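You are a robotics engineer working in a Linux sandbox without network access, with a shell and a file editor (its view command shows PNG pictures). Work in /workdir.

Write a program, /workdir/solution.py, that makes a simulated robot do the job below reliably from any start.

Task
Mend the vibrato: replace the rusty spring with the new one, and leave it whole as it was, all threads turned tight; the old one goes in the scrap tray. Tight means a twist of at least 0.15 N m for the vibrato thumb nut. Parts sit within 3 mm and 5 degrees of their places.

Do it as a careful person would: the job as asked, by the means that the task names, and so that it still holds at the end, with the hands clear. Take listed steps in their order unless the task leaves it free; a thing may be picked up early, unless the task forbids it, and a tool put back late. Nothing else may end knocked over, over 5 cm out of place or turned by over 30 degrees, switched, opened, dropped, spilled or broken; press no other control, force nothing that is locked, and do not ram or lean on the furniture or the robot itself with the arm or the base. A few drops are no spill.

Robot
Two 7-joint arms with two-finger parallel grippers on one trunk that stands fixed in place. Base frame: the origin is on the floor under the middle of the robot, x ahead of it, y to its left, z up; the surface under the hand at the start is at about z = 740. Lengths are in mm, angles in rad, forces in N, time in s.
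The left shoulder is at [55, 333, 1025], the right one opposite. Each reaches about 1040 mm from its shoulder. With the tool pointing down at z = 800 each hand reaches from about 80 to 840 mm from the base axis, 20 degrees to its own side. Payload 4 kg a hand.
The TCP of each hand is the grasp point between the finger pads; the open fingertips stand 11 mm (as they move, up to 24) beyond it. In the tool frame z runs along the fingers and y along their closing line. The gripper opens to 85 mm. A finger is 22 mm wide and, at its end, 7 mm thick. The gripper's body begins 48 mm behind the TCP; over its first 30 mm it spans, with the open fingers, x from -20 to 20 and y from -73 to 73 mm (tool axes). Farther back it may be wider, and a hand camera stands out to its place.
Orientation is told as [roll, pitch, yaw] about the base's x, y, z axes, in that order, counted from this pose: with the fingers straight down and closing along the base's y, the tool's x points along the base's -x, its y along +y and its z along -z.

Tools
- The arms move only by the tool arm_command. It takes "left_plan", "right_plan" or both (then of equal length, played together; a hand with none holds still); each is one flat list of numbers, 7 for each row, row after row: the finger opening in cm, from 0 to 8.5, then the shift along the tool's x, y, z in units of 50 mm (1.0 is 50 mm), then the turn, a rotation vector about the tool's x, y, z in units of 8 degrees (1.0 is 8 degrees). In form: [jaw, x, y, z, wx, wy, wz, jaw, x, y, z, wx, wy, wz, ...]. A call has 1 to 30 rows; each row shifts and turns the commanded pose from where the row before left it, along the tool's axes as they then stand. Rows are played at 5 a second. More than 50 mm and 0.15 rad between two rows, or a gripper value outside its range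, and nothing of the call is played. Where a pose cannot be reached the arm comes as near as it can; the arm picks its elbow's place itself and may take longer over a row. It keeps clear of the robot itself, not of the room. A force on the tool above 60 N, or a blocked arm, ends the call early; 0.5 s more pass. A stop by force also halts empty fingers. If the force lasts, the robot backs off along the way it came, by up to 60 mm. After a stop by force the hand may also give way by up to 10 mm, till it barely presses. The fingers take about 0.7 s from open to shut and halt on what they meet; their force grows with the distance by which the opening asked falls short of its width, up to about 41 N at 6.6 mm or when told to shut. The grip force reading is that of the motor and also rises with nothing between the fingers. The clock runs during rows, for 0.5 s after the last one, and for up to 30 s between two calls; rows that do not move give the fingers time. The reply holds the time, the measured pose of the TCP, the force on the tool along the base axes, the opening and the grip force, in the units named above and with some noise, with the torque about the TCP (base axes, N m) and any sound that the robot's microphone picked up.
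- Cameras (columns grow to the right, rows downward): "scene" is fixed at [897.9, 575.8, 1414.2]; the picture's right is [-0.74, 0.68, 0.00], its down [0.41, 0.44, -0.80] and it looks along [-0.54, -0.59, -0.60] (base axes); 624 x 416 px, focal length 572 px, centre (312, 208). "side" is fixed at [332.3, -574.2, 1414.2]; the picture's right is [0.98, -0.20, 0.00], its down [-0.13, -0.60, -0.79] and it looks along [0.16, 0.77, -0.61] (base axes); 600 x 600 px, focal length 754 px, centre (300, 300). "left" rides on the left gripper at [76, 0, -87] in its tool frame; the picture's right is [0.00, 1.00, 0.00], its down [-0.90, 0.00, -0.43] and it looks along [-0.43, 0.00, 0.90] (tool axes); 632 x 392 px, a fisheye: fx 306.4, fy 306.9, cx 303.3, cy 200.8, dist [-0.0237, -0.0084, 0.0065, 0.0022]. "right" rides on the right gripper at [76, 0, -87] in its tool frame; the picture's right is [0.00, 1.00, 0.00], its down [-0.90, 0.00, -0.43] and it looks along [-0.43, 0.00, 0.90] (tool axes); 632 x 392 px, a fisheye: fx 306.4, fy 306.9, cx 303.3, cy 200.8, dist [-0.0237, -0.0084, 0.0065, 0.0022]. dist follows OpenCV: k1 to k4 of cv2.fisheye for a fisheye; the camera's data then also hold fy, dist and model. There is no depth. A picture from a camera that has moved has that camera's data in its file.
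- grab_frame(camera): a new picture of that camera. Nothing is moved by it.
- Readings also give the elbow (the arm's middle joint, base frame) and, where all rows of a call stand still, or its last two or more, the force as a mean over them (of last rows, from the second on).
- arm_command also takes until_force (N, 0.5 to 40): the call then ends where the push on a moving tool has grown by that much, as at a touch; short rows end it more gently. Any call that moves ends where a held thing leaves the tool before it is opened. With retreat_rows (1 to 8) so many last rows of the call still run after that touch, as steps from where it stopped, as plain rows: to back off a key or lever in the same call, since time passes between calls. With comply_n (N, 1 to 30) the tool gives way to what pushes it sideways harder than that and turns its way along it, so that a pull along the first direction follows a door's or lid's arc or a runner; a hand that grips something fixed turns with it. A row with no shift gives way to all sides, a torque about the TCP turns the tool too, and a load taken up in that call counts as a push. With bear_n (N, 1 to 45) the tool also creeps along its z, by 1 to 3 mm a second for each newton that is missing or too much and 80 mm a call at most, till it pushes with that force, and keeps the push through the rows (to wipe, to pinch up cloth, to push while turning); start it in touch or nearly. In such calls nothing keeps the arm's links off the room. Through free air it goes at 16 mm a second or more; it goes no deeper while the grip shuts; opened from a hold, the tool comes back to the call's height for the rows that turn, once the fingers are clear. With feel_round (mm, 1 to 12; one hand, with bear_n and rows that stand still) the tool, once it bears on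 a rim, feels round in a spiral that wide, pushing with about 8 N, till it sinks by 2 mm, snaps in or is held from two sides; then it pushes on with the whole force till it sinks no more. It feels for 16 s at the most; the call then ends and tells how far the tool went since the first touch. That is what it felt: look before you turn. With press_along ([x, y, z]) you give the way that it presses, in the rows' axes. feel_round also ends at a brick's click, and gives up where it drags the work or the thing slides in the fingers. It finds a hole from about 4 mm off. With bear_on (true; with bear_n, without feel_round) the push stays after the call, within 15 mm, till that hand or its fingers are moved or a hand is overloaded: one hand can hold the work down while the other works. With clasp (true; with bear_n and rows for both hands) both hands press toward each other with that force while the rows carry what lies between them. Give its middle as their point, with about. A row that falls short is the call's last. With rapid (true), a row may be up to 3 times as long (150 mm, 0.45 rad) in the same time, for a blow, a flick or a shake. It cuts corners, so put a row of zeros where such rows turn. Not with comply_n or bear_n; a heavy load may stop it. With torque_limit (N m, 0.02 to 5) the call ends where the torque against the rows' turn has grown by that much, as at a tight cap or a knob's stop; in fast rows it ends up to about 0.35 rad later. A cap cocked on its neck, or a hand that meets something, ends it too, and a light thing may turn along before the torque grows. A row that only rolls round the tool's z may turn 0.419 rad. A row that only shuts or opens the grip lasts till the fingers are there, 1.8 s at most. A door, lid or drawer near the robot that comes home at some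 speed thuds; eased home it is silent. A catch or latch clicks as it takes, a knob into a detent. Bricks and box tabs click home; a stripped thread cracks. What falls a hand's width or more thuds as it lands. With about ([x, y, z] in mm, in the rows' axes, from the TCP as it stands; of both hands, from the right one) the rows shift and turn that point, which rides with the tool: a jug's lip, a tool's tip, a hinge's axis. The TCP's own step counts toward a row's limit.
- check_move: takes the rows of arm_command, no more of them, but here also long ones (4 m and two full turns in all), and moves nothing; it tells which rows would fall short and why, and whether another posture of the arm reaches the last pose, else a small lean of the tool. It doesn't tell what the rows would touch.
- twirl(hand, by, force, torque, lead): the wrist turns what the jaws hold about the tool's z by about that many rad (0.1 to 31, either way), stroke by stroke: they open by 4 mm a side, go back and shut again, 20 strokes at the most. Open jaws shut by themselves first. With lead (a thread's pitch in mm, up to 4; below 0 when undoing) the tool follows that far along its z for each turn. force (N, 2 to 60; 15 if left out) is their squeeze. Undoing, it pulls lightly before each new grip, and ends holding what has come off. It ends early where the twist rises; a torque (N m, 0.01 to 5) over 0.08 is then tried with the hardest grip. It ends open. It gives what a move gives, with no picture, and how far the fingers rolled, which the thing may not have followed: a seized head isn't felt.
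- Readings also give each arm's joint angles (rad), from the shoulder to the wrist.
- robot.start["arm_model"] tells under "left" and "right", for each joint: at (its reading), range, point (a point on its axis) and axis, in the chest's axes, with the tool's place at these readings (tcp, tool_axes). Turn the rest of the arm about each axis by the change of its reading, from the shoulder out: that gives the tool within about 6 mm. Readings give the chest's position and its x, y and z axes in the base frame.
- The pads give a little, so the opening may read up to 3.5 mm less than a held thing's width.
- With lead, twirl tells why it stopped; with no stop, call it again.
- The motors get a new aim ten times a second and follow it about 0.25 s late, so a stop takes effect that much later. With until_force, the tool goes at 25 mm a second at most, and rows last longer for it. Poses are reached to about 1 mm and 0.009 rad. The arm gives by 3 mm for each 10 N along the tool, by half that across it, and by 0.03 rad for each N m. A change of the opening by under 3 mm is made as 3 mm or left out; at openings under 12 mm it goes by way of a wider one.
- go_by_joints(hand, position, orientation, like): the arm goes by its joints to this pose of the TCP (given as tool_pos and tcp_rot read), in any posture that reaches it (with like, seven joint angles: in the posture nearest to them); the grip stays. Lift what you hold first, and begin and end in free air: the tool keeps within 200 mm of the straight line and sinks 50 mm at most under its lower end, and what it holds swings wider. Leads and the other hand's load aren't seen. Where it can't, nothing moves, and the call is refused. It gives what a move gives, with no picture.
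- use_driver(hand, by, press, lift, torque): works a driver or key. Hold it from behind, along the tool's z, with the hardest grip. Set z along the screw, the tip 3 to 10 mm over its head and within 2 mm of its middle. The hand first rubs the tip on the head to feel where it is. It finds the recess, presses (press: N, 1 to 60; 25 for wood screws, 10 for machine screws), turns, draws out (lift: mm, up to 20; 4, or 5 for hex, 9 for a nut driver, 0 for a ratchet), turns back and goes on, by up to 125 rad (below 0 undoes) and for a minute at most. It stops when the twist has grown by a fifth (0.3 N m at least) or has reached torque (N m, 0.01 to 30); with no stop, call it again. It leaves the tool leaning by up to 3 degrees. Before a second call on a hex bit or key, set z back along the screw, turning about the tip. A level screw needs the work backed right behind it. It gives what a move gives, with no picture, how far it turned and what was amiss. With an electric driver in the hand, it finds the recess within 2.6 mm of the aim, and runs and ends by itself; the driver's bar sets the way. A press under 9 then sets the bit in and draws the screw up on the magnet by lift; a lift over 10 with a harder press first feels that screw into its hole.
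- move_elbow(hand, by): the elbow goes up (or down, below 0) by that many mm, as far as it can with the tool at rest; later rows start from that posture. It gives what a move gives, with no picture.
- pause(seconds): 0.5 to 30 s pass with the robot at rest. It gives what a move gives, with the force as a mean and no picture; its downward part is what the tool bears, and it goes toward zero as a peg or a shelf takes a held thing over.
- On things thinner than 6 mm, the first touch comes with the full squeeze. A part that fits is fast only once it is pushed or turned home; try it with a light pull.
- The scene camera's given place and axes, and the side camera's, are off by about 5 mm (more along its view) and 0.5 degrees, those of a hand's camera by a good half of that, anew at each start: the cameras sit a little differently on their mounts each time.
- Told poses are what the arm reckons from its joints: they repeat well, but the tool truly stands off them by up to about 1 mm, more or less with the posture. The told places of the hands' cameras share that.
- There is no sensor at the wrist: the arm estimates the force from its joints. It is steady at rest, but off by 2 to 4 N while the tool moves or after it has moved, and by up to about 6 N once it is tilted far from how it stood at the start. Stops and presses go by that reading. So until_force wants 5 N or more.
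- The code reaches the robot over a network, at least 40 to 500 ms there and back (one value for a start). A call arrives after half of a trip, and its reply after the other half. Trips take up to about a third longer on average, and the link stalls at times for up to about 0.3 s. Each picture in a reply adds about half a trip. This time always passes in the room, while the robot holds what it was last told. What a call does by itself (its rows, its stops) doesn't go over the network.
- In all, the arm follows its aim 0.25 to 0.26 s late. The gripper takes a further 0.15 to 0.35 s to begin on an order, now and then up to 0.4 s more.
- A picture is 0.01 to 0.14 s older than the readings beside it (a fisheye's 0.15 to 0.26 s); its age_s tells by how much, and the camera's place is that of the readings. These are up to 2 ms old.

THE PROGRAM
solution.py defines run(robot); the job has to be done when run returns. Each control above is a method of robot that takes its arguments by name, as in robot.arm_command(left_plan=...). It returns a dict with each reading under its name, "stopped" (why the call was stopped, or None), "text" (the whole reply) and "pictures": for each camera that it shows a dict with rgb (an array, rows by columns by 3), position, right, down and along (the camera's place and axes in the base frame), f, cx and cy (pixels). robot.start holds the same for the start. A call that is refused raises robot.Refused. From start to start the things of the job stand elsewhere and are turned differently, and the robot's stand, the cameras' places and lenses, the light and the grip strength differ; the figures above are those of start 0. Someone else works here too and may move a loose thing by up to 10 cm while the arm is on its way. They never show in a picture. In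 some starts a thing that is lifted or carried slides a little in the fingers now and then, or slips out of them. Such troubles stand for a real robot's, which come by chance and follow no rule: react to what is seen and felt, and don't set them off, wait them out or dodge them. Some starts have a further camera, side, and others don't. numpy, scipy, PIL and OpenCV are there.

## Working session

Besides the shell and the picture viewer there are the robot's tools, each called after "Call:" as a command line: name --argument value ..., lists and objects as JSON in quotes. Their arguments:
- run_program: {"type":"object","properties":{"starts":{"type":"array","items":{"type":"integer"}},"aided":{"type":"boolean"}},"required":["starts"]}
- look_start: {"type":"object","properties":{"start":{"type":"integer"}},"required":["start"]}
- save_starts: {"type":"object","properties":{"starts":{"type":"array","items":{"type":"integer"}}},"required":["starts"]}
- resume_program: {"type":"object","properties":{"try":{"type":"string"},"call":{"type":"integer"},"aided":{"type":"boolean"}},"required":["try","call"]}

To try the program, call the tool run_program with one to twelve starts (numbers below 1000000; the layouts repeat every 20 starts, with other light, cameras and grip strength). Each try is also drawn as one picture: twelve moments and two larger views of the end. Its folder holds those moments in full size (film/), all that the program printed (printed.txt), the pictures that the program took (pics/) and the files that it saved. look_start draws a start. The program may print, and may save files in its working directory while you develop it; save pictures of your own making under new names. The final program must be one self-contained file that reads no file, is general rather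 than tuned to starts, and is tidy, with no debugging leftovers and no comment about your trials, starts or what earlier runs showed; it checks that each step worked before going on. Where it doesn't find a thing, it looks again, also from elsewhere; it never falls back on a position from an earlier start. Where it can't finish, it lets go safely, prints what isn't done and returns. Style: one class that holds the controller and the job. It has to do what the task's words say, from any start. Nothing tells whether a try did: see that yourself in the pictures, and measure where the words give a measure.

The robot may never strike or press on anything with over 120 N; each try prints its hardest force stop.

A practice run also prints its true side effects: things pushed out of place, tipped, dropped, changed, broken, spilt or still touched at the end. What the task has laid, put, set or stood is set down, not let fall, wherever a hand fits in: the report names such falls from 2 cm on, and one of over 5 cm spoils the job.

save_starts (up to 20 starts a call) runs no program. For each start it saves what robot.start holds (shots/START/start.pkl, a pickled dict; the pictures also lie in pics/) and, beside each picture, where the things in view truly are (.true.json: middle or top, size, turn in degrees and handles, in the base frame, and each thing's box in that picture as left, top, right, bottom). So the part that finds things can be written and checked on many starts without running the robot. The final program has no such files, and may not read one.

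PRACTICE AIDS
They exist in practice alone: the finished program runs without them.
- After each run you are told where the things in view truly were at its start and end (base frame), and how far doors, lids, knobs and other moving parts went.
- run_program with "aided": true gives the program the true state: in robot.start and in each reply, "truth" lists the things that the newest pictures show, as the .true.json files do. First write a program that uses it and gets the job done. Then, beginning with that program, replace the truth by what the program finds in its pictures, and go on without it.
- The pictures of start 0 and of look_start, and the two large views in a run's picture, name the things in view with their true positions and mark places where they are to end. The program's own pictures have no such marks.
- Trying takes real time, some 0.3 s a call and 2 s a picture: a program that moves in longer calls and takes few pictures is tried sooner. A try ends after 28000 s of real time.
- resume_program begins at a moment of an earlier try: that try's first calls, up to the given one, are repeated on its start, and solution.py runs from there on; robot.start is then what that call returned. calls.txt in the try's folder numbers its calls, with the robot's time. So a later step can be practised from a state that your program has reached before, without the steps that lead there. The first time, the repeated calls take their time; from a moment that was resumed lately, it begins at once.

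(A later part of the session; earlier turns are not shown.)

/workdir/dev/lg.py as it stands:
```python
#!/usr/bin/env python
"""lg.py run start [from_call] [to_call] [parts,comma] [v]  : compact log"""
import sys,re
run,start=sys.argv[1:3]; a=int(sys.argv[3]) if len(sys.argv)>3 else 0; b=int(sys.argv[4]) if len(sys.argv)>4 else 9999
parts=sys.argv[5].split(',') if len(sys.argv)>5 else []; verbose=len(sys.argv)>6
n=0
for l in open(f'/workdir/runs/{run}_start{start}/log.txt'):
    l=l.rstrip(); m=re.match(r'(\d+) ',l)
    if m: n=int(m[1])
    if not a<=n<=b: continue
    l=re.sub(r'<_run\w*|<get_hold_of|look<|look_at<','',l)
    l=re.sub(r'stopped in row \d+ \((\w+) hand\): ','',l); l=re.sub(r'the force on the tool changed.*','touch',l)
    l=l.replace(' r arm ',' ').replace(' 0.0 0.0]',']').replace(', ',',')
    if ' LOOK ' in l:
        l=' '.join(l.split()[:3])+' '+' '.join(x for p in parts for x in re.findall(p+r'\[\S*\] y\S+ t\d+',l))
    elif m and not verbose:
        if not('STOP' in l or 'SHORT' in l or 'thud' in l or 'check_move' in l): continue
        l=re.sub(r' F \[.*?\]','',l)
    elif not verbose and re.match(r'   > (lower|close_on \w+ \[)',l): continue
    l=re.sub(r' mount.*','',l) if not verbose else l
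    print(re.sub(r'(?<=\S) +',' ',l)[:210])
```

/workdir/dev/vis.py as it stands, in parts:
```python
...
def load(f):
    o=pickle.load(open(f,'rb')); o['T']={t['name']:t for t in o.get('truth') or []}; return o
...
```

```bash
cd /workdir; python dev/lg.py 014 58 60 135 nut | grep -v check_move | cut -c1-190 | head -48; python - <<'E'
import pickle,numpy as np,glob
for f in sorted(glob.glob('/workdir/runs/014_start53/k*.pkl'))[:4]:
    r=pickle.load(open(f,'rb'))['read']; print(f[-8:],r['right_joint angles'],r['right_elbow'])
E
```

```text
   > free_spot [284.0 -48.0 777.5 | 360.0]
80 t170 travel<set_down<park [283.6 -48.9 865.1 | 0.1 -0.4 0.0] w 9.2 q7 1.239 STOP the held thing left the tool; the commanded pose is now the measured one
!! InterruptedError bring the thumb nut slipped out of the fingers
83 LOOK find nut[294,-39,763] y-179 t90
   > detect thumb nut [292.6 -39.2 763.3 | 90.1 90.0 0.0] 0.56 [156.9 135.7 750.3 | 86.2 90.0 0.0] 0.41 [160.3 -243.4 750.3 | 90.6 90.0 0.0] 0.41
   > plan_grasp [292.6 -47.8 786.9 | 270.1 45.0 0.0] cost 10.6 jaw 36 yaw 0.00 pitch 0.79
87 LOOK pick_up<fetch nut[294,-39,763] y-179 t90
   > fit_resting thumb nut [292.6 -39.2 763.3 | 90.1 90.0 0.0] -> [293.5 -38.5 763.3 | 88.7 90.0 0.0] 0.59
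   > free_spot [251.9 -80.0 776.3 | 360.0 -45.0 0.0]
96 t194 lower<set_down<park [251.7 -79.8 778.0 | 0.0 -44.9 -0.1] w 20.5 q7 -0.244 STOP touch
100 LOOK find nut[273,-79,759] y-67 t180
   > detect thumb nut [271.8 -78.6 758.6 | 0.0] 1.00
   > plan_grasp [275.1 -90.8 778.1 | 285.0 45.0 0.0] cost 27.1 jaw 36 yaw 0.00 pitch 2.36
104 LOOK pick_up<fetch nut[273,-79,759] y-67 t180
   > fit_resting thumb nut [271.8 -78.6 758.6 | 0.0 180.0 0.0] -> [272.0 -78.5 758.6 | 0.0 180.0 0.0] 1.00
   > free_spot [272.1 -32.0 776.3 | 360.0 -45.0 0.0]
113 t217 lower<set_down<park [271.7 -31.8 777.9 | -0.2 -45.0 0.0] w 21.6 q7 -0.038 STOP touch
117 LOOK find nut[291,-31,763] y91 t90
   > detect thumb nut [163.6 -225.3 750.3 | 3.8 90.0 0.0] 0.66 [162.8 192.2 750.3 | -10.2 90.0 0.0] 0.56
119 LOOK find nut[291,-31,763] y91 t90
   > detect thumb nut
122 LOOK find nut[291,-31,763] y91 t90
   > detect thumb nut [552.0 -155.0 745.6 | 0.0] 0.71
124 LOOK find nut[291,-31,763] y91 t90
   > detect thumb nut
126 LOOK find nut[291,-31,763] y91 t90
   > detect thumb nut [550.0 -159.0 745.6 | 0.0] 0.71 [414.3 75.7 788.6 | 0.0] 0.66 [289.6 -30.8 763.3 | 2.2 90.0 0.0] 0.44
128 LOOK find nut[291,-31,763] y91 t90
   > detect thumb nut [554.9 -161.7 745.6 | 0.0] 0.71
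   > plan_grasp [554.9 -161.7 765.3 | 315.0] cost -3.1 jaw 36 yaw 0.00 pitch 0.00
131 LOOK pick_up<fetch nut[291,-31,763] y91 t90
   > fit_resting thumb nut [554.9 -161.7 745.6 | 0.0] -> [550.9 -159.6 745.6 | 0.0] 0.17
!! InterruptedError bring the thumb nut is not where it was a moment ago
134 LOOK find nut[291,-31,763] y91 t90
   > detect thumb nut
k004.pkl [3.061, -0.93, 1.775, 1.695, 0.939, 1.335, 1.67] [394.0, -343.0, 1281.1]
k006.pkl [3.06, -1.086, 1.618, 1.614, 1.084, 1.504, 0.068] [429.0, -348.1, 1226.9]
k008.pkl [3.007, -0.841, 1.897, 1.702, 0.843, 1.244, -1.316] [368.9, -358.1, 1309.9]
k010.pkl [3.056, -0.827, 1.902, 1.719, 0.829, 1.222, -2.939] [366.0, -341.9, 1314.0]
```

```bash
cd /workdir/dev; ls; wc -l sol.py; sed -n 1,330p sol.py
```

```text
base.py
bench.py
e1.py
e2.py
e3.py
e4.py
e5.py
e6.py
e7.py
ed.py
fitdims.py
harness.py
lg.py
lg.sh
lp.sh
mk.sh
mont.py
offline.py
show.py
sol.py
sol_012.py
t1.py
t10.py
t11.py
t12.py
t13.py
t14.py
t15.py
t16.py
t17.py
t18.py
t19.py
t2.py
t3.py
t4.py
t5.py
t6.py
t7.py
t8.py
t9.py
vis.py
1234 sol.py
"""Mend the vibrato: swap its rusty spring for the new one and tighten it again.

The right hand does the work and its camera does the seeing. The left hand is
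a rest under the tail of the handle, which tips over once the nut is loose.

A pose is [x, y, z, yaw, pitch, roll] in the base frame (mm, rad). A hand's own
z points from the fingers to the wrist, its camera sits on its -x side. The
vibrato's own frame lies on the mat under the stud, with x toward the tail.
"""
from itertools import product
from types import SimpleNamespace

import cv2
import numpy as np
from scipy.spatial.transform import Rotation

X, Y, Z, YAW, PITCH, ROLL = range(6)
QUARTER = np.pi / 2


# ---------------------------------------------------------------- geometry

def wrap(angle, period=2 * np.pi):
    return (angle + period / 2) % period - period / 2


def ramp(value, zero, one):
    return np.clip((value - zero) / (one - zero), 0, 1)


def make_pose(position, yaw=0.0, pitch=0.0):
    return np.array([*position, yaw, pitch, 0.0], float)


def axes(pose):
    (cy, cp, cr), (sy, sp, sr) = np.cos(pose[3:]), np.sin(pose[3:])
    return np.array([[cy * cp, cy * sp * sr - sy * cr, cy * sp * cr + sy * sr],
                     [sy * cp, sy * sp * sr + cy * cr, sy * sp * cr - cy * sr],
                     [-sp, cp * sr, cp * cr]])


def to_base(pose, points):
    return np.asarray(points, float) @ axes(pose).T + pose[:3]


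def to_own(pose, points):
    return (np.asarray(points, float) - pose[:3]) @ axes(pose)


def shifted(pose, x=0.0, y=0.0, z=0.0, yaw=0.0, pitch=0.0, roll=0.0):
    """The pose moved along its own axes and turned further."""
    return np.r_[to_base(pose, (x, y, z)), pose[3:] + (yaw, pitch, roll)]


def raised(pose, by):
    return pose + (0, 0, by, 0, 0, 0)


def apart(a, b):
    return float(np.hypot(a[X] - b[X], a[Y] - b[Y]))


def slab(x, y, half_x, half_y, corner, heights):
    """Points round a rectangle with rounded corners, at each of the heights."""
    turn = (np.arange(32) + 0.5) * np.pi / 16
    ring = np.c_[np.cos(turn), np.sin(turn)]
    ring = np.sign(ring) * (half_x - corner, half_y - corner) + ring * corner + (x, y)
    return np.vstack([np.c_[ring, np.full(32, z)] for z in heights])


def cylinder(radius, height, x=0.0, y=0.0):
    return slab(x, y, radius, radius, radius, (-height / 2, height / 2))


def arcs(z, *parts):
    """A flat ring of points through arcs, each given as x, y, radius, first and last angle in degrees."""
    return np.array([(x + radius * np.cos(turn), y + radius * np.sin(turn), z)
                     for x, y, radius, *ends in parts for turn in np.radians(np.linspace(*ends, 12))])


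def outline(points, pose, eye):
    """Points along the outline of a flat ring or a convex body as the eye sees it; those just behind; just ahead."""
    if np.ptp(points[:, Z]) > 0:
        world = to_base(pose, points)
        flat = (world[:, :2] - eye[:2]) / np.maximum(eye[Z] - world[:, 2:], 1.0)
        points = points[cv2.convexHull((1000 * flat).astype(np.float32), returnPoints=False)[:, 0]]
    ring = np.vstack([points, points[0]])
    run = np.r_[0, np.cumsum(np.linalg.norm(np.diff(ring, axis=0), axis=1))]
    at = np.linspace(0, run[-1], max(48, int(run[-1] / 4)), endpoint=False)
    return [np.column_stack([np.interp(at + lead, run, c, period=run[-1]) for c in ring.T]) for lead in (0, -0.7, 0.7)]


def edge_offsets(image, pixels, normals, reach):
    """Where the image falls most steeply along each normal; whether it does at all; whether the place is in sight."""
    steps = np.arange(-reach - 1.5, reach + 1.6, 0.5)
    grid = (pixels[:, None] + normals[:, None] * steps[:, None]).astype(np.float32)
    profile = cv2.remap(image, grid[..., 0], grid[..., 1], cv2.INTER_LINEAR, borderValue=np.nan)
    slope = np.nan_to_num(profile[:, :-4] - profile[:, 4:], nan=-1.0)
    best = (slope * (1 - 0.5 * (steps[2:-2] / (reach + 1)) ** 2))[:, 1:-1].argmax(axis=1) + 1
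    before, peak, after = (slope[np.arange(len(best)), best + i] for i in (-1, 0, 1))
    between = np.clip(0.25 * (before - after) / np.minimum(before - 2 * peak + after, -1e-6), -0.5, 0.5)
    in_sight = np.isfinite(profile[:, np.abs(steps) <= 3]).all(axis=1)
    return steps[best + 2] + between, in_sight & (peak > 12), in_sight


def finger_reach(jaw):
    """How far the fingertips stand beyond the TCP at this opening."""
    return 57.15 * np.sqrt(1 - (0.656 - (85 - jaw) / 114.3) ** 2) - 33.1


def finger_points(jaw, side):
    tip, face = -finger_reach(jaw), jaw / 2
    profile = [(11, face, tip), (11, face + 7, tip), (11, face, tip + 16), (11, face + 13, tip + 16),
               (11, face, tip + 34), (11, face + 14, tip + 34), (14, face + 32, tip + 42),
               (20, min(face + 38, 73), tip + 56), (20, 70, 66), (20, 8, 45)]
    return np.array([(k * half, side * y, z) for half, y, z in profile for k in (-1, 0, 1)])


def hand_points(jaw):
    """Points on the fingers, the camera and the wrist."""
    body = [(-63, 15, 89), (-89, 15, 77), (-100, 15, 102), (66, 20, 77), (38, 30, 62), (-38, 30, 62), (-78, 48, 147)]
    body += [(x, 35, z) for x in (-45, 45) for z in (120, 200, 280, 350)]
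    body = [(x, k * y, z) for x, y, z in body for k in (-1, 0, 1)]
    return np.vstack([finger_points(jaw, -1), finger_points(jaw, 1), body])


# ------------------------------------------------- the things, by their size

TABLE_Z = 740.0
BOARD_HEIGHT = 13.0
STUD_TOP = 81.0
PITCH_OF_THREAD = 1.0
TRAY_FLOOR, TRAY_RIM = 4.0, 26.0

# Convex pieces, each with the picture feature that is high inside it.
VIBRATO = [(slab(5, -26, 99.9, 59.9, 1, (4, 28.6)), "warm"),
           (slab(-12.9, -26, 75.2, 44.2, 13, (36,)), "bright"),
           *[(slab(-65, y, 12.9, 4.8, 4.7, (36,)), "dark") for y in (-46, -26, -6)]]
NUT_IN_PLACE = [(slab(0, 0, 11, 11, 11, (83, 84)), "cool")]
# Boxes: x, y, half length, half width, top. Parts can lie on the first two.
VIBRATO_BOXES = [(5, -26, 100, 60, 30), (-13, -26, 75, 44, 36), (-33, -34, 10, 32, 55), (50, -28, 10, 38, 55),
                 (-34, 1, 8, 8, 76), (0, 0, 4, 4, STUD_TOP)]
REST_BOXES = [(165, 0, 40, 36, 100), (330, 0, 150, 75, 260)]
TRAY_WALLS = [(k * 52, 0, 3, 43, TRAY_RIM) for k in (-1, 1)] + [(0, k * 40, 55, 3, TRAY_RIM) for k in (-1, 1)]

NUT, HANDLE, CAP, OLD, NEW, TRAY = "thumb nut", "handle", "spring cap", "rusty spring", "new spring", "scrap tray"
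# width: between the fingers; level: of its underside when on the stud; grip: where it is held, along its own x.
THINGS = {
    NUT: SimpleNamespace(pieces=[cylinder(11, 11)], colour="grey", width=21.5, height=12, level=74, grip=0),
    CAP: SimpleNamespace(pieces=[cylinder(14, 5.5)], colour="grey", width=28, height=6, level=62, grip=0),
    OLD: SimpleNamespace(pieces=[cylinder(12, 26)], colour="rust", width=24, height=26, level=36, grip=0),
    NEW: SimpleNamespace(pieces=[cylinder(12, 26)], colour="grey", width=24, height=26, level=36, grip=0),
    HANDLE: SimpleNamespace(pieces=[slab(-21, 1, 20.5, 9, 7, (-3, 3)), cylinder(12, 6), slab(73, 0, 64, 8, 7, (-3, 3))],
                            colour="brass", width=15, height=6, level=68, grip=35),
    TRAY: SimpleNamespace(pieces=[slab(0, 0, 55, 42.5, 7, (-13, 13))], colour="red", height=26, grip=0),
}
# Where parts are best laid aside, in the vibrato's frame.
BERTHS = {HANDLE: (70, 98), NUT: (-58, 85), CAP: (-125, 20)}
HANDLE_FACE = arcs(3, (128, 0, 9, -114, 114), (0, 0, 12, 36, 127), (-34, 2, 7.5, 92, 268), (0, 0, 12, 228, 324))

# ------------------------------------------------------------------ the robot

TOOL_AXES = np.diag([-1.0, 1.0, -1.0])
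WRIST = (0, 0, 310)
REACH = 722.0
LEFT_STANDBY = (400, 430, 1100)
LEFT_POSTURE = [-1.2, 0.7, -1.6, 1.6, 0.6, 1.6, 1.2]
REST_PITCH = np.radians(65)
MAX_TILT = np.radians(45)
STROKE = 3 * QUARTER
TOUCH = 6.0
TWIST = 0.25

CELL = 2.0
GRID = np.stack(np.meshgrid(np.arange(100, 900, CELL), np.arange(-600, 600, CELL)), axis=-1)


class VibratoMender:
    """InterruptedError means that a step has to be taken again, RuntimeError that the job cannot go on."""

    def __init__(self, robot):
        self.robot = robot
        self.reading = dict(robot.start)
        self.aim = {hand: self.measured(hand) for hand in ("left", "right")}
        self.jaw = {hand: min(self.reading[hand + "_grip_width"], 85.0) for hand in self.aim}
        self.shoulder = np.add(self.reading["chest position"], robot.start["arm_model"]["right"]["point"][1])
        self.mount = np.zeros(6)        # how the right camera truly sits: shift and turn in its own axes
        self.site = None                # the vibrato's pose
        self.board = None               # the work board as a box
        self.rest = None                # the vibrato's pose that the left hand has been set for
        self.stack = [OLD, CAP, HANDLE, NUT]
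        self.loose = {}                 # where things lie, or have a place kept for them
        self.held = None
        self.doubted = None             # where a close look has just failed to show a part
        self.nut_axis = None            # which way the top of a lying nut points, if known
        self.nut_rise = 0.0             # how far the nut has been turned up its thread
        self.bare_mat = np.zeros(GRID.shape[:2], bool)
        self.low_ground = np.zeros(GRID.shape[:2], bool)
        self.wall_distance = np.full(GRID.shape[:2], 1000.0)

    # ------------------------------------------------------------- moving

    def measured(self, hand="right"):
        return np.array([*self.reading[hand + "_tool_pos"], *self.reading[hand + "_tcp_rot"][::-1]], float)

    def wrist_angle(self, goal):
        """The right wrist's last joint, with the elbow straight up, after turning straight to the goal's yaw."""
        now, then = (pose[YAW] + np.pi - np.arctan2(*(to_base(pose, WRIST) - self.shoulder)[1::-1])
                     for pose in (self.aim["right"], goal))
        joint = self.reading["right_joint angles"][6]
        return joint + wrap(now - joint) + then - now

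    def unwound(self, goal):
        """The same pose, with the whole turns in its yaw that keep the right wrist within its range."""
        angle = self.wrist_angle(goal)
        return goal + (0, 0, 0, wrap(angle) - angle, 0, 0)

    def stretch(self, pose):
        return np.linalg.norm(to_base(pose, WRIST) - self.shoulder)

    def reachable(self, goal):
        return self.stretch(goal) < REACH and abs(wrap(self.wrist_angle(goal))) < 2.85 - abs(goal[PITCH])

    def rows(self, start, goal, jaw, step):
        way = goal - start
        length = np.linalg.norm(way[:3])
        only_rolls = length < 3 and np.abs([*start[PITCH:], *goal[PITCH:]]).max() < 1e-6
        count = max(1, int(np.ceil(max(length / step, np.linalg.norm(way[3:]) / (0.4 if only_rolls else 0.14)))))
        frames = [axes(start + way * i / count) @ TOOL_AXES for i in range(count + 1)]
        return [[jaw / 10, *(way[:3] @ a / count / 50), *(Rotation.from_matrix(a.T @ b).as_rotvec() / np.radians(8))]
                for a, b in zip(frames, frames[1:])]

    def move(self, goal=None, jaw=None, hand="right", step=45.0, wait=0, loaded=False, **options):
        """Go straight to a pose. Tells whether the hand got there without a stop."""
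        start = self.aim[hand]
        goal = start if goal is None else np.array(goal, float)
        self.jaw[hand] = self.jaw[hand] if jaw is None else jaw
        rows = self.rows(start, goal, self.jaw[hand], step) + [[self.jaw[hand] / 10, 0, 0, 0, 0, 0, 0]] * wait
        for first in range(0, len(rows), 30):
            plan = [float(value) for row in rows[first:first + 30] for value in row]
            self.reading.update(self.robot.arm_command(**{hand + "_plan": plan}, **options))
            stopped, short = self.reading["stopped"], "out of reach" in self.reading["text"]
            if stopped or short:
                break
        here = self.measured(hand)
        here[YAW] = goal[YAW] + wrap(here[YAW] - goal[YAW])
        way, error = goal - start, here - goal
        if stopped and not short and "row's line" in stopped and np.abs(way[3:]).max() < 0.02:
            self.aim[hand] = start + way * ((here - start)[:3] @ way[:3]) / max(way[:3] @ way[:3], 1e-9)
        elif stopped or short:
            self.aim[hand] = here
        elif loaded:
            self.aim[hand] = goal
        else:
            slack = np.array([0.6, 0.6, 0.6, 0.012, 0.012, 0.012])
            self.aim[hand] = goal + error - np.clip(error, -slack, slack)
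        self.check_still_held()
        return not (stopped or short)

    def check_still_held(self):
        if self.held and self.reading["right_grip_width"] < self.held.width - 3.5:
            name = self.held.name
            self.loose[name], self.held, self.nut_axis = self.held_pose(self.measured()), None, None
            self.reading.update(self.robot.pause(seconds=1.5))
            raise InterruptedError(f"the {name} slipped out of the fingers")

    def lower(self, goal, step=1.5, expected=None):
        """Sink until something is touched, and give the height of the touch, or None if the goal is reached.

        The force reading wanders, so a touch counts only where it was expected or when it is felt twice.
        """
        last = None
        for _ in range(8):
            if self.move(goal, step=step, until_force=TOUCH, loaded=True):
                return None
            height = self.measured()[Z]
            if (expected is not None and height < expected + 1.2) or (last is not None and last - height < 0.8):
                break
            last, step = height, 1.0
        return height

    def route(self, start, goal, jaw):
        """The turning points of a way that clears everything: straight, or round a corner if that is much lower."""
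        body, boxes = self.right_hand_points(jaw), self.obstacles()
        corners = [(goal[X], start[Y]), (start[X], goal[Y]), (min(start[X], goal[X]) - 80, start[Y])]
        routes = []
        for corner in [[]] + [[np.r_[place, start[Z:]]] for place in corners]:
            route = np.array([start, *corner, goal])
            route[:, Z] = 0.0
            path = [pose for a, b in zip(route, route[1:])
                    for pose in np.linspace(a, b, 2 + int(apart(a, b) / 6 + np.abs(b - a)[3:].sum() / 0.06))]
            route[:, Z] = max(self.headroom(to_base(pose, body), boxes) for pose in path)
            route[[0, -1], Z] = np.maximum(route[0, Z], (start[Z], goal[Z]))
            too_far = max(0.0, max(self.stretch(pose) for pose in route) - REACH - 10)
            routes.append((route[:, Z].sum() / len(route) + 30 * len(corner) + 20 * too_far, route))
            if routes[0][0] < max(start[Z], goal[Z]) + 30:
                break
        return min(routes, key=lambda option: option[0])[1]

    def travel(self, goal, jaw=None):
        """Bring the right hand to a pose: up, across and down."""
        here, goal = self.aim["right"], self.unwound(goal)
        jaw = self.jaw["right"] if jaw is None else jaw
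        step = 25.0 if self.held else 45.0
        if apart(here, goal) > 3 or np.abs(goal - here)[3:].max() > 0.05:
            first, *others = self.route(here, goal, max(jaw, self.jaw["right"]))
            if first[Z] > here[Z] + 1:
                self.move_fully(first, step=step)
            for pose in others:
                if np.abs(pose - goal).max() > 1:
                    self.move_fully(pose, jaw, step=step)
        self.move_fully(self.unwound(goal), jaw, step=step, wait=1)

    def move_fully(self, goal, jaw=None, hand="right", **options):
        if not self.move(goal, jaw, hand, **options):
            raise InterruptedError(f"the {hand} hand did not get where it was sent")

    # ------------------------------------------------------ what stands where

    def on_stud(self, name):
        return raised(self.site, THINGS[name].level + THINGS[name].height / 2)

    def where(self, name):
        return self.on_stud(name) if name in self.stack else self.loose.get(name)

    def held_pose(self, hand):
        return shifted(hand, *self.held.offset, yaw=self.held.yaw, pitch=self.held.pitch)

    def right_hand_points(self, jaw):
        points = hand_points(jaw)
```

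```bash
cd /workdir/dev; sed -n 330,720p sol.py
```

```text
        points = hand_points(jaw)
        if self.held:
            points = np.vstack([points, to_base(self.held_pose(np.zeros(6)), self.body(self.held.name))])
        return points

    @staticmethod
    def body(name):
        points = np.vstack(THINGS[name].pieces)[::2]
        spine = [(x, y, -3) for x in range(-20, 125, 8) for y in (-8, 8)] if name == HANDLE else [(0, 0, 0)]
        return np.vstack([points, spine])

    @staticmethod
    def boxes(pose, sizes):
        """Rows of x, y, yaw, half length, half width and top in the base frame."""
        return [(*to_base(pose, (x, y, 0))[:2], pose[YAW], a, b, pose[Z] + top) for x, y, a, b, top in sizes]

    @staticmethod
    def distances(points, boxes):
        """Level distance from each point to each box, below zero inside it."""
        x, y, yaw, a, b, _ = np.transpose(boxes)
        dx, dy = points[:, :1] - x, points[:, 1:2] - y
        along = np.abs(dx * np.cos(yaw) + dy * np.sin(yaw)) - a
        across = np.abs(dy * np.cos(yaw) - dx * np.sin(yaw)) - b
        return np.hypot(np.maximum(along, 0), np.maximum(across, 0)) + np.minimum(np.maximum(along, across), 0)

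    def floors(self, with_things=True):
        floors = [(0, 0, 0, 1e4, 1e4, self.site[Z] - BOARD_HEIGHT), self.board]
        if with_things:
            floors += self.boxes(self.site, VIBRATO_BOXES[:2])
            if TRAY in self.loose:
                floors += self.boxes(raised(self.loose[TRAY], -TRAY_RIM / 2), [(0, 0, 52, 40, TRAY_FLOOR)])
        return np.array(floors)

    def support(self, position, with_things=True):
        """The height of what a thing with its middle here rests on; so near an edge it can only be on top."""
        floors = self.floors(with_things)
        return floors[self.distances(position[None], floors)[0] < 6, 5].max()

    def obstacles(self, but=None, margin=0.0):
        boxes = [*self.floors(), *self.boxes(self.site, VIBRATO_BOXES[2:])]
        if self.rest is not None:
            boxes += self.boxes(self.rest, REST_BOXES)
        for name in {*self.stack, *self.loose} - {but}:
            pose = self.where(name)
            if name == TRAY:
                boxes += self.boxes(raised(pose, -TRAY_RIM / 2), TRAY_WALLS)
                continue
            level = make_pose(pose[:3], pose[YAW])
            for piece in THINGS[name].pieces:
                points = to_own(level, to_base(pose, piece))
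                low, high = points.min(axis=0), points.max(axis=0)
                half = (high - low)[:2] / 2 + (margin if name in self.loose else 0)
                boxes += self.boxes(level, [(*(low + high)[:2] / 2, *half, high[Z])])
        return np.array(boxes)

    @staticmethod
    def cells(points):
        index = np.round((points[:, :2] - GRID[0, 0]) / CELL).astype(int)
        return tuple(np.clip(index[:, ::-1], 0, np.subtract(GRID.shape[:2], 1)).T)

    def gap(self, points, boxes):
        """Least level distance from the points to whatever stands higher than they do."""
        to_boxes = np.where(points[:, 2:] < boxes[:, 5], self.distances(points, boxes), np.inf)
        height = points[:, Z] - self.site[Z] + BOARD_HEIGHT
        to_leaflet = np.where(height < 275, self.wall_distance[self.cells(points)] + height / 3, np.inf)
        return min(to_boxes.min(), to_leaflet.min())

    def headroom(self, points, boxes):
        """How far the points have to be raised to pass over all that is known, and over any loose thing."""
        tops = np.where(self.distances(points, boxes) < 4, boxes[:, 5], self.site[Z] + 30).max(axis=1)
        leaflet = self.site[Z] - BOARD_HEIGHT + np.minimum(3 * (4 - self.wall_distance[self.cells(points)]), 275)
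        return (np.maximum(tops, leaflet) + 6 - points[:, Z]).max()

    # ------------------------------------------------------------- seeing

    def project(self, view, points, mount=None):
        mount = view.mount if mount is None else mount
        seen = ((points - view.eye) @ view.axes - mount[:3]) @ Rotation.from_rotvec(mount[3:]).as_matrix()
        radius = np.hypot(seen[..., 0], seen[..., 1]) + 1e-9
        angle = np.minimum(np.arctan2(radius, seen[..., 2]), 1.5)
        bent = angle * np.polyval([*view.bend[::-1], 1.0], angle ** 2) / radius
        return seen[..., :2] * bent[..., None] * view.focal + view.centre

    def covered(self, view, bodies, grow=0):
        """The pixels behind these convex bodies."""
        mask = np.zeros(view.light.shape, np.uint8)
        for points in bodies:
            edge = outline(points, np.zeros(6), view.eye)[0] if points[:, Z].max() < view.eye[Z] - 40 else points
            cv2.fillConvexPoly(mask, cv2.convexHull(np.round(self.project(view, edge)).astype(np.int32)), 1)
        return cv2.dilate(mask, np.ones((2 * grow + 1, 2 * grow + 1), np.uint8)) > 0

    def make_view(self, picture, hand="right"):
        red, green, blue = cv2.split(cv2.GaussianBlur(picture["rgb"].astype(np.float32), (0, 0), 0.7))
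        light = red + green + blue + 30
        view = SimpleNamespace(
            eye=np.array(picture["position"]), axes=np.column_stack([picture[k] for k in ("right", "down", "along")]),
            focal=np.array([picture["f"], picture["fy"]]), centre=np.array([picture["cx"], picture["cy"]]),
            bend=picture["dist"], mount=self.mount if hand == "right" else np.zeros(6), light=light)
        other = "left" if hand == "right" else "right"
        bodies = [to_base(self.measured(hand), finger_points(self.reading[hand + "_grip_width"], k)) for k in (-1, 1)]
        bodies.append(to_base(self.measured(hand), slab(0, 0, 24, 40, 2, (44, 60))))
        others = to_base(self.measured(other), hand_points(self.jaw[other]))
        others = others[(others - view.eye) @ view.axes[:, 2] > 20]
        rows, columns = np.indices(light.shape)
        view.hidden = (self.covered(view, bodies + ([others] if len(others) > 3 else []), grow=4)
                       | (np.hypot(columns - view.centre[0], rows - view.centre[1]) > 1.04 * view.focal[0]))

        warmth, redness = (red - blue) / light, (red - green) / light
        mat = ramp(warmth, -0.035, -0.07)
        table = ramp((green - (red + blue) / 2) / light, 0.012, 0.028) * ramp(redness, -0.01, -0.032)
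        thing = (1 - mat) * (1 - table)
        no_glare = ramp(red / (cv2.dilate(red, np.ones((13, 13), np.uint8)) + 1), 0.6, 0.85)
        view.mat_light = np.median(light[mat > 0.9]) if (mat > 0.9).any() else np.median(light)
        view.features = {
            "warm": red - blue, "cool": blue - red, "bright": green, "dark": -green,
            "mat": 100 * mat, "table": 100 * table,
            "grey": 100 * thing * ramp(warmth + 0.04 * ramp(light / view.mat_light, 1.3, 1.6), 0.10, 0.07),
            "brass": 100 * thing * ramp(redness, 0.125, 0.085) * ramp(red / view.mat_light, 0.2, 0.3)
                     * np.maximum(ramp(warmth, 0.05, 0.11), ramp(red / view.mat_light, 0.36, 0.48) * no_glare),
            "rust": 100 * ramp(warmth, 0.06, 0.14) * ramp(blue / view.mat_light, 0.34, 0.26)
                    * ramp(green - blue - 0.1 * ramp(light / view.mat_light, 0.5, 0.8) * (red - blue)
                           - 0.05 * (red - blue), -1, 5),
            "red": 100 * ramp(redness, 0.16, 0.22)}
        for image in view.features.values():
            image[view.hidden] = np.nan
        return view

    def look(self):
        self.reading.update(self.robot.grab_frame(camera="right"))
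        view = self.make_view(self.reading["pictures"]["right"])
        self.check_still_held()
        if self.board is not None and not self.held:
            self.map_ground(view)
        return view

    def plan_view(self, view, image, height, every=1):
        """The image as it falls on the level plane at this height."""
        grid = GRID[::every, ::every]
        pixels = self.project(view, np.dstack([grid, np.full(grid.shape[:2], height)])).astype(np.float32)
        return cv2.remap(image, pixels[..., 0], pixels[..., 1], cv2.INTER_LINEAR, borderValue=np.nan)

    def map_ground(self, view):
        """Note where the mat is bare, and where the leaflet or something unseen may stand."""
        mat = self.plan_view(view, view.features["mat"], self.site[Z])
        table = self.plan_view(view, view.features["table"], self.site[Z] - BOARD_HEIGHT)
        steep = np.linalg.norm(GRID - view.eye[:2], axis=-1) < view.eye[Z] - self.site[Z]
        self.bare_mat = np.where(steep & np.isfinite(mat), mat > 50, self.bare_mat | (mat > 50) & ~self.low_ground)
        self.low_ground |= (mat > 50) | (table > 50)
        tall = ~self.low_ground & (GRID[..., X] > self.site[X])
        tall &= self.distances(GRID.reshape(-1, 2), [self.board]).reshape(tall.shape) > 0
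        core = cv2.distanceTransform(tall.astype(np.uint8), cv2.DIST_L2, 5) > 25
        tall = (tall & (cv2.distanceTransform((~core).astype(np.uint8), cv2.DIST_L2, 5) < 36)).astype(np.uint8)
        self.wall_distance = CELL * (cv2.distanceTransform(1 - tall, cv2.DIST_L2, 5)
                                     - cv2.distanceTransform(tall, cv2.DIST_L2, 5))

    def fit(self, model, pose, views, free, reaches=(8, 5, 3, 3), calibrate=False):
        """Move a model until its outline lies on the pictures' edges. Gives the pose and the share of edges met."""
        free = [*free, *(range(6, 12) if calibrate else ()), 12]
        spread = np.array([15, 15, 15, 0.4, 0.4, 0.4, 4, 4, 4, 0.01, 0.01, 0.01, 0.4])[free]
        for reach in reaches:
            marks, in_sight = [], 0
            for view, (points, feature) in product(views, model):
                middle, behind, ahead = outline(points, pose, view.eye)
                pixels = self.project(view, to_base(pose, middle))
                along = self.project(view, to_base(pose, ahead)) - self.project(view, to_base(pose, behind))
                normals = along[:, ::-1] * (-1, 1) / (np.linalg.norm(along, axis=1, keepdims=True) + 1e-9)
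                offsets, found, seen = edge_offsets(view.features[feature], pixels, normals, reach)
                near = view.focal[0] / np.linalg.norm(to_base(pose, points.mean(axis=0)) - view.eye)
                marks.append((view, middle[found], (pixels + normals * offsets[:, None])[found], normals[found], near))
                in_sight += seen.sum()
            if sum(len(mark[1]) for mark in marks) < 8:
                return pose, 0.0

            def misses(change):
                moved, blur = shifted(pose, *change[:6]), np.clip(change[12], -1.5, 1.5)
                return np.concatenate([((self.project(v, to_base(moved, p), v.mount + change[6:12]) - e) * n).sum(axis=1)
                                       for v, p, e, n, _ in marks]) + blur

            change = np.zeros(13)
            miss = misses(change)
            slope = np.column_stack([(misses(1e-3 * np.eye(13)[i]) - miss) / 1e-3 for i in free])
            pull = np.r_[np.zeros(6), self.mount, 0][free]
            for _ in range(6):
                weight = 1 / (1 + ((miss + slope @ change[free]) / (reach / 5)) ** 2)
                change[free] = -np.linalg.solve(slope.T @ (slope * weight[:, None]) + np.diag(spread ** -2.0),
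                                                slope.T @ (miss * weight) + pull / spread ** 2)
            miss = misses(change)
            pose = shifted(pose, *change[:6])
            self.mount += change[6:12]
        allowed = np.concatenate([np.full(len(mark[1]), max(1.1, 0.9 * mark[4])) for mark in marks])
        return pose, float((np.abs(miss) < allowed).sum() / max(in_sight, 14))

    # ------------------------------------------------- finding the vibrato

    def spot_vibrato(self, views):
        """Rough pose: a block on the mat, with the bright plate toward one end. None if there is none."""
        level = TABLE_Z + BOARD_HEIGHT if self.site is None else self.site[Z]
        blue, shine = 0.0, 0.0
        for view in views:
            blue = blue + np.nan_to_num(self.plan_view(view, view.features["mat"], level + 30, 2) / 50 - 1)
            shine = shine + np.nan_to_num(self.plan_view(view, view.features["brass"], level + 36, 2) / 50 - 1)
        span = np.arange(-45, 46) * 2 * CELL
        around = np.stack(np.meshgrid(span, span), axis=-1).reshape(-1, 2)
        best = (0.9 * len(views), None)
        for yaw in np.radians(np.arange(0, 360, 3)):
            block, plate = self.distances(around, self.boxes(make_pose((0, 0, 0), yaw), VIBRATO_BOXES[:2])).T
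            score = 0.0
            for image, high, low in ((blue, (block > 0) & (block < 24), (block < 0) & (block > -24)),
                                     (shine, plate < 0, (plate > 0) & (block < 0))):
                kernel = (high / high.sum() - low / low.sum()).reshape(len(span), -1).astype(np.float32)
                score = score + cv2.filter2D(image, -1, kernel, borderType=cv2.BORDER_CONSTANT)
            if score.max() > best[0]:
                best = (score.max(), make_pose((*GRID[::2, ::2].reshape(-1, 2)[score.argmax()], level), yaw))
        return best[1]

    def find_vibrato(self):
        views = [self.make_view(self.reading["pictures"][hand], hand) for hand in ("right", "left")]
        self.left_hand_away()
        for position in (None, (420, -50, 1040), (420, 150, 1040), (420, -250, 1040)):
            if position:
                self.move(self.unwound(make_pose(position)), wait=1)
                views = [self.look()]
            for view in views:
                self.site = self.spot_vibrato([view])
                if self.site is not None:
                    return
        raise RuntimeError("the vibrato is nowhere to be seen")

    def survey(self):
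        """Look at the vibrato from four sides, which also tells how the camera sits on the hand."""
        for _ in range(4):
            views = []
            sides = [(-20, -20, 1), (15, -25, 0), (10, 0, 3), (0, 0, 2)]
            hands = [self.unwound(shifted(self.site, x, y, 150, yaw=-k * QUARTER + 2 * QUARTER)) for x, y, k in sides]
            for hand in sorted(hands, key=lambda pose: -pose[YAW]):
                self.move(hand, 85, wait=1)
                views.append(self.look())
            rough = self.spot_vibrato(views)
            if rough is None:
                rough = self.spot_vibrato(views[-1:])
            if rough is not None:
                self.mount[:] = 0
                self.site, share = self.fit(VIBRATO + NUT_IN_PLACE, rough, views, (X, Y, Z, YAW),
                                            (12, 8, 5, 3, 3), calibrate=True)
                if share > 0.7:
                    return views
        raise RuntimeError("the vibrato could not be measured")

    def measure_nut_top(self, first_try=3.0):
        """Touch the top of the nut with the fingertips and give its height."""
        nominal = raised(self.site, THINGS[NUT].level + THINGS[NUT].height + finger_reach(12))
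        nominal[YAW] = self.aim["right"][YAW]
        self.move_fully(raised(nominal, 25), 12, wait=1)
        self.move(raised(nominal, first_try), step=4, until_force=10)
        height = self.lower(raised(nominal, -14), step=1.0)
        self.move_fully(raised(nominal, 40))
        if height is None:
            raise InterruptedError("the nut is not where it was seen")
        return height - finger_reach(self.reading["right_grip_width"])

    def take_stock(self):
        """Measure the vibrato and the board, and make sure that the new spring and the tray are there."""
        views = self.survey()
        level = self.measure_nut_top(first_try=12.0) - THINGS[NUT].level - THINGS[NUT].height
        self.mount[:3] += (0, 0, level - self.site[Z]) @ views[0].axes
        self.site[Z] = level
        self.move_fully(self.unwound(shifted(self.site, 0, 0, 190)), 85)
        self.move_fully(self.unwound(shifted(self.site, -90, 0, 190)), wait=1)
        views.append(self.look())
        self.site, _ = self.fit(VIBRATO + NUT_IN_PLACE, self.site, views, (X, Y, YAW), (5, 3, 3), calibrate=True)

        mat = np.any([self.plan_view(view, view.features["mat"], level) > 50 for view in views], axis=0)
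        mat = cv2.morphologyEx(mat.astype(np.uint8), cv2.MORPH_OPEN, np.ones((5, 5), np.uint8))
        _, labels, stats, _ = cv2.connectedComponentsWithStats(mat)
        mat = GRID[labels == 1 + stats[1:, cv2.CC_STAT_AREA].argmax()]
        centre, size, angle = cv2.minAreaRect(mat.astype(np.float32))
        self.board = (*centre, np.radians(angle), size[0] / 2 + 4, size[1] / 2 + 4, level)
        for view in views:
            self.map_ground(view)
        for name in (TRAY, NEW):
            seen = [found for view in views[-2:] for found in self.detect(name, view)]
            self.loose[name] = max(seen, key=lambda found: found[1])[0] if seen else self.find(name)

    def check_vibrato(self):
        """Measure the vibrato again, from where the hand is, and keep the rest under its handle."""
        for attempt in range(4):
            view = self.look()
            for start in (self.site, None):
                start = self.spot_vibrato([view]) if start is None else start
                if start is None:
                    continue
                site, share = self.fit(VIBRATO, start, [view], (X, Y, YAW))
                if share > 0.6:
                    site[YAW] = self.site[YAW] + wrap(site[YAW] - self.site[YAW])
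                    moved, self.site = apart(site, self.site), site
                    if self.rest is not None and apart(shifted(site, 130), shifted(self.rest, 130)) > 5:
                        self.set_rest()
                    return moved
            self.travel(shifted(self.site, 0, 0, 150 + 15 * attempt))
        raise RuntimeError("the vibrato is no longer to be seen")

    # ------------------------------------------------ finding loose things

    def model(self, name, view):
        """The thing's pieces, with a feature made for it in this view: its colour, less all that only looks like it."""
        image = view.features[THINGS[name].colour].copy()
        if THINGS[name].colour == "grey":
            fixed = [to_base(self.site, slab(x, y, a - 3, b, 1, (top - 14, top))) for x, y, a, b, top in VIBRATO_BOXES[2:]]
            brass = [to_base(self.site, VIBRATO[0][0])]
            for other in {*self.stack, *self.loose} - {name, TRAY}:
                bodies = [to_base(self.where(other), piece) for piece in THINGS[other].pieces]
                (brass if other == HANDLE else fixed if other in self.stack else []).extend(bodies)
            image[self.covered(view, brass, grow=3) & (view.light > 1.75 * view.mat_light)] = 0
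            image[self.covered(view, fixed, grow=1)] = np.nan
        disc = cv2.getStructuringElement(cv2.MORPH_ELLIPSE, (7, 7))
        cleaned = np.nan_to_num(image)
        if name in (OLD, NEW, TRAY):
            cleaned = cv2.morphologyEx(cleaned, cv2.MORPH_CLOSE, disc)
        if name != HANDLE:
            cleaned = cv2.morphologyEx(cleaned, cv2.MORPH_OPEN, disc)
        view.features[name] = np.where(np.isnan(image), np.nan, cleaned)
        return [(HANDLE_FACE if name == HANDLE else THINGS[name].pieces[0], name)]

    def resting(self, name, seen, view, yaw, pitch):
        """The pose of a thing that rests on something and whose middle lies on the ray to the seen point."""
        half = THINGS[name].width / 2 if pitch else THINGS[name].height / 2
        for floor in np.unique(self.floors(name != TRAY)[:, 5])[::-1]:
            position = view.eye + (seen - view.eye) * (floor + half - view.eye[Z]) / (seen[Z] - view.eye[Z])
            if self.support(position, name != TRAY) >= floor:
                break
        return make_pose(position, yaw, pitch)

    def detect(self, name, view):
        """All that may be this thing in the view, as (pose, share of its outline that is met), the best first."""
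        thing, model = THINGS[name], self.model(name, view)
        height = self.site[Z] + thing.height / 2
        mask = (self.plan_view(view, view.features[name], height) > 50).astype(np.uint8)
        mask = cv2.morphologyEx(mask, cv2.MORPH_OPEN, np.ones((3, 3), np.uint8))
        near_ground = cv2.dilate(self.low_ground.astype(np.uint8), np.ones((21, 21), np.uint8)) > 0
        area = {HANDLE: 2900, TRAY: 9300}.get(name) or np.pi * thing.width ** 2 / 4
        found = []
        for contour in cv2.findContours(mask, cv2.RETR_EXTERNAL, cv2.CHAIN_APPROX_NONE)[0]:
            points = GRID[contour[:, 0, 1], contour[:, 0, 0]].astype(np.float32)
            centre, size, angle = cv2.minAreaRect(points)
            seen = np.array([*centre, height])
            cell = self.cells(seen[None])
            on_board = self.distances(seen[None], [self.board])[0, 0] < 20
            if not 0.3 * area < cv2.contourArea(points) < 5 * area or self.wall_distance[cell][0] < 0:
                continue
            if not (on_board or near_ground[cell][0]):
                continue
            yaw = np.radians(angle) + (QUARTER if size[1] > size[0] else 0)
            if name == HANDLE:
                starts = [shifted(self.resting(name, seen, view, yaw + turn, 0), -48) for turn in (0, np.pi)]
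            elif name == TRAY:
                starts = [self.resting(name, seen, view, yaw + turn, 0) for turn in (0, QUARTER)]
            else:
                starts = [self.resting(name, seen, view, 0, 0)]
                if name != CAP:
                    starts += [self.resting(name, seen, view, k * np.pi / 6, QUARTER) for k in range(6)]
            fits = [self.fit_resting(name, model, start, view, (14, 8, 5, 3, 3)) for start in starts]
            pose, share = max(fits, key=lambda fit: fit[1] + (self.coils_agree(fit[0], view) if name in (OLD, NEW)
                                                              else -0.08 * fit[0][PITCH]))
            taken = any(apart(pose, self.loose[other]) < 8 for other in self.loose.keys() - {name, TRAY})
            in_sight = ~view.hidden[self.covered(view, [to_base(pose, piece) for piece in thing.pieces])]
            if share > 0.4 and in_sight.sum() > 0.75 * len(in_sight) and (name == TRAY or not taken):
                found.append((pose, share))
        return sorted(found, key=lambda fit: -fit[1])

    def coils_agree(self, pose, view):
        """How much the stripes in the picture speak for a spring that lies so, rather than for one that stands."""
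        if pose[PITCH] == 0:
            return 0.0
        span = np.arange(-9, 9.1, 0.5)
        patch = np.dstack([*np.meshgrid(span, span), np.full((len(span), len(span)), 9)])
        pixels = self.project(view, to_base(make_pose(pose[:3], pose[YAW]), patch)).astype(np.float32)
        across, along = np.square(np.gradient(cv2.remap(view.light, *cv2.split(pixels), cv2.INTER_LINEAR))).sum(axis=(1, 2))
        return (along - across) / (along + across + 1) - 0.4

    def fit_resting(self, name, model, pose, view, reaches=(8, 5, 3, 3), free=(X, Y)):
        """Fit a thing that keeps its height and its lean."""
        (points, feature), = model
        lying = abs(np.sin(pose[PITCH])) > 0.9
        # Polished flanks mirror the ground and do not show.
        points = points * ((0.73, 0.73, 1) if name == NEW and lying else 1)
        points = to_base(make_pose((0, 0, 0), 0, pose[PITCH]), points)
        if name in (NUT, CAP) and not lying:
            points[:, Z] = np.maximum(points[:, Z], points[:, Z].max() - 2)
        if Y in free and (name in (HANDLE, TRAY) or lying):
            free += (YAW,)
        level, share = self.fit([(points, feature)], make_pose(pose[:3], pose[YAW]), [view], free, reaches)
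```

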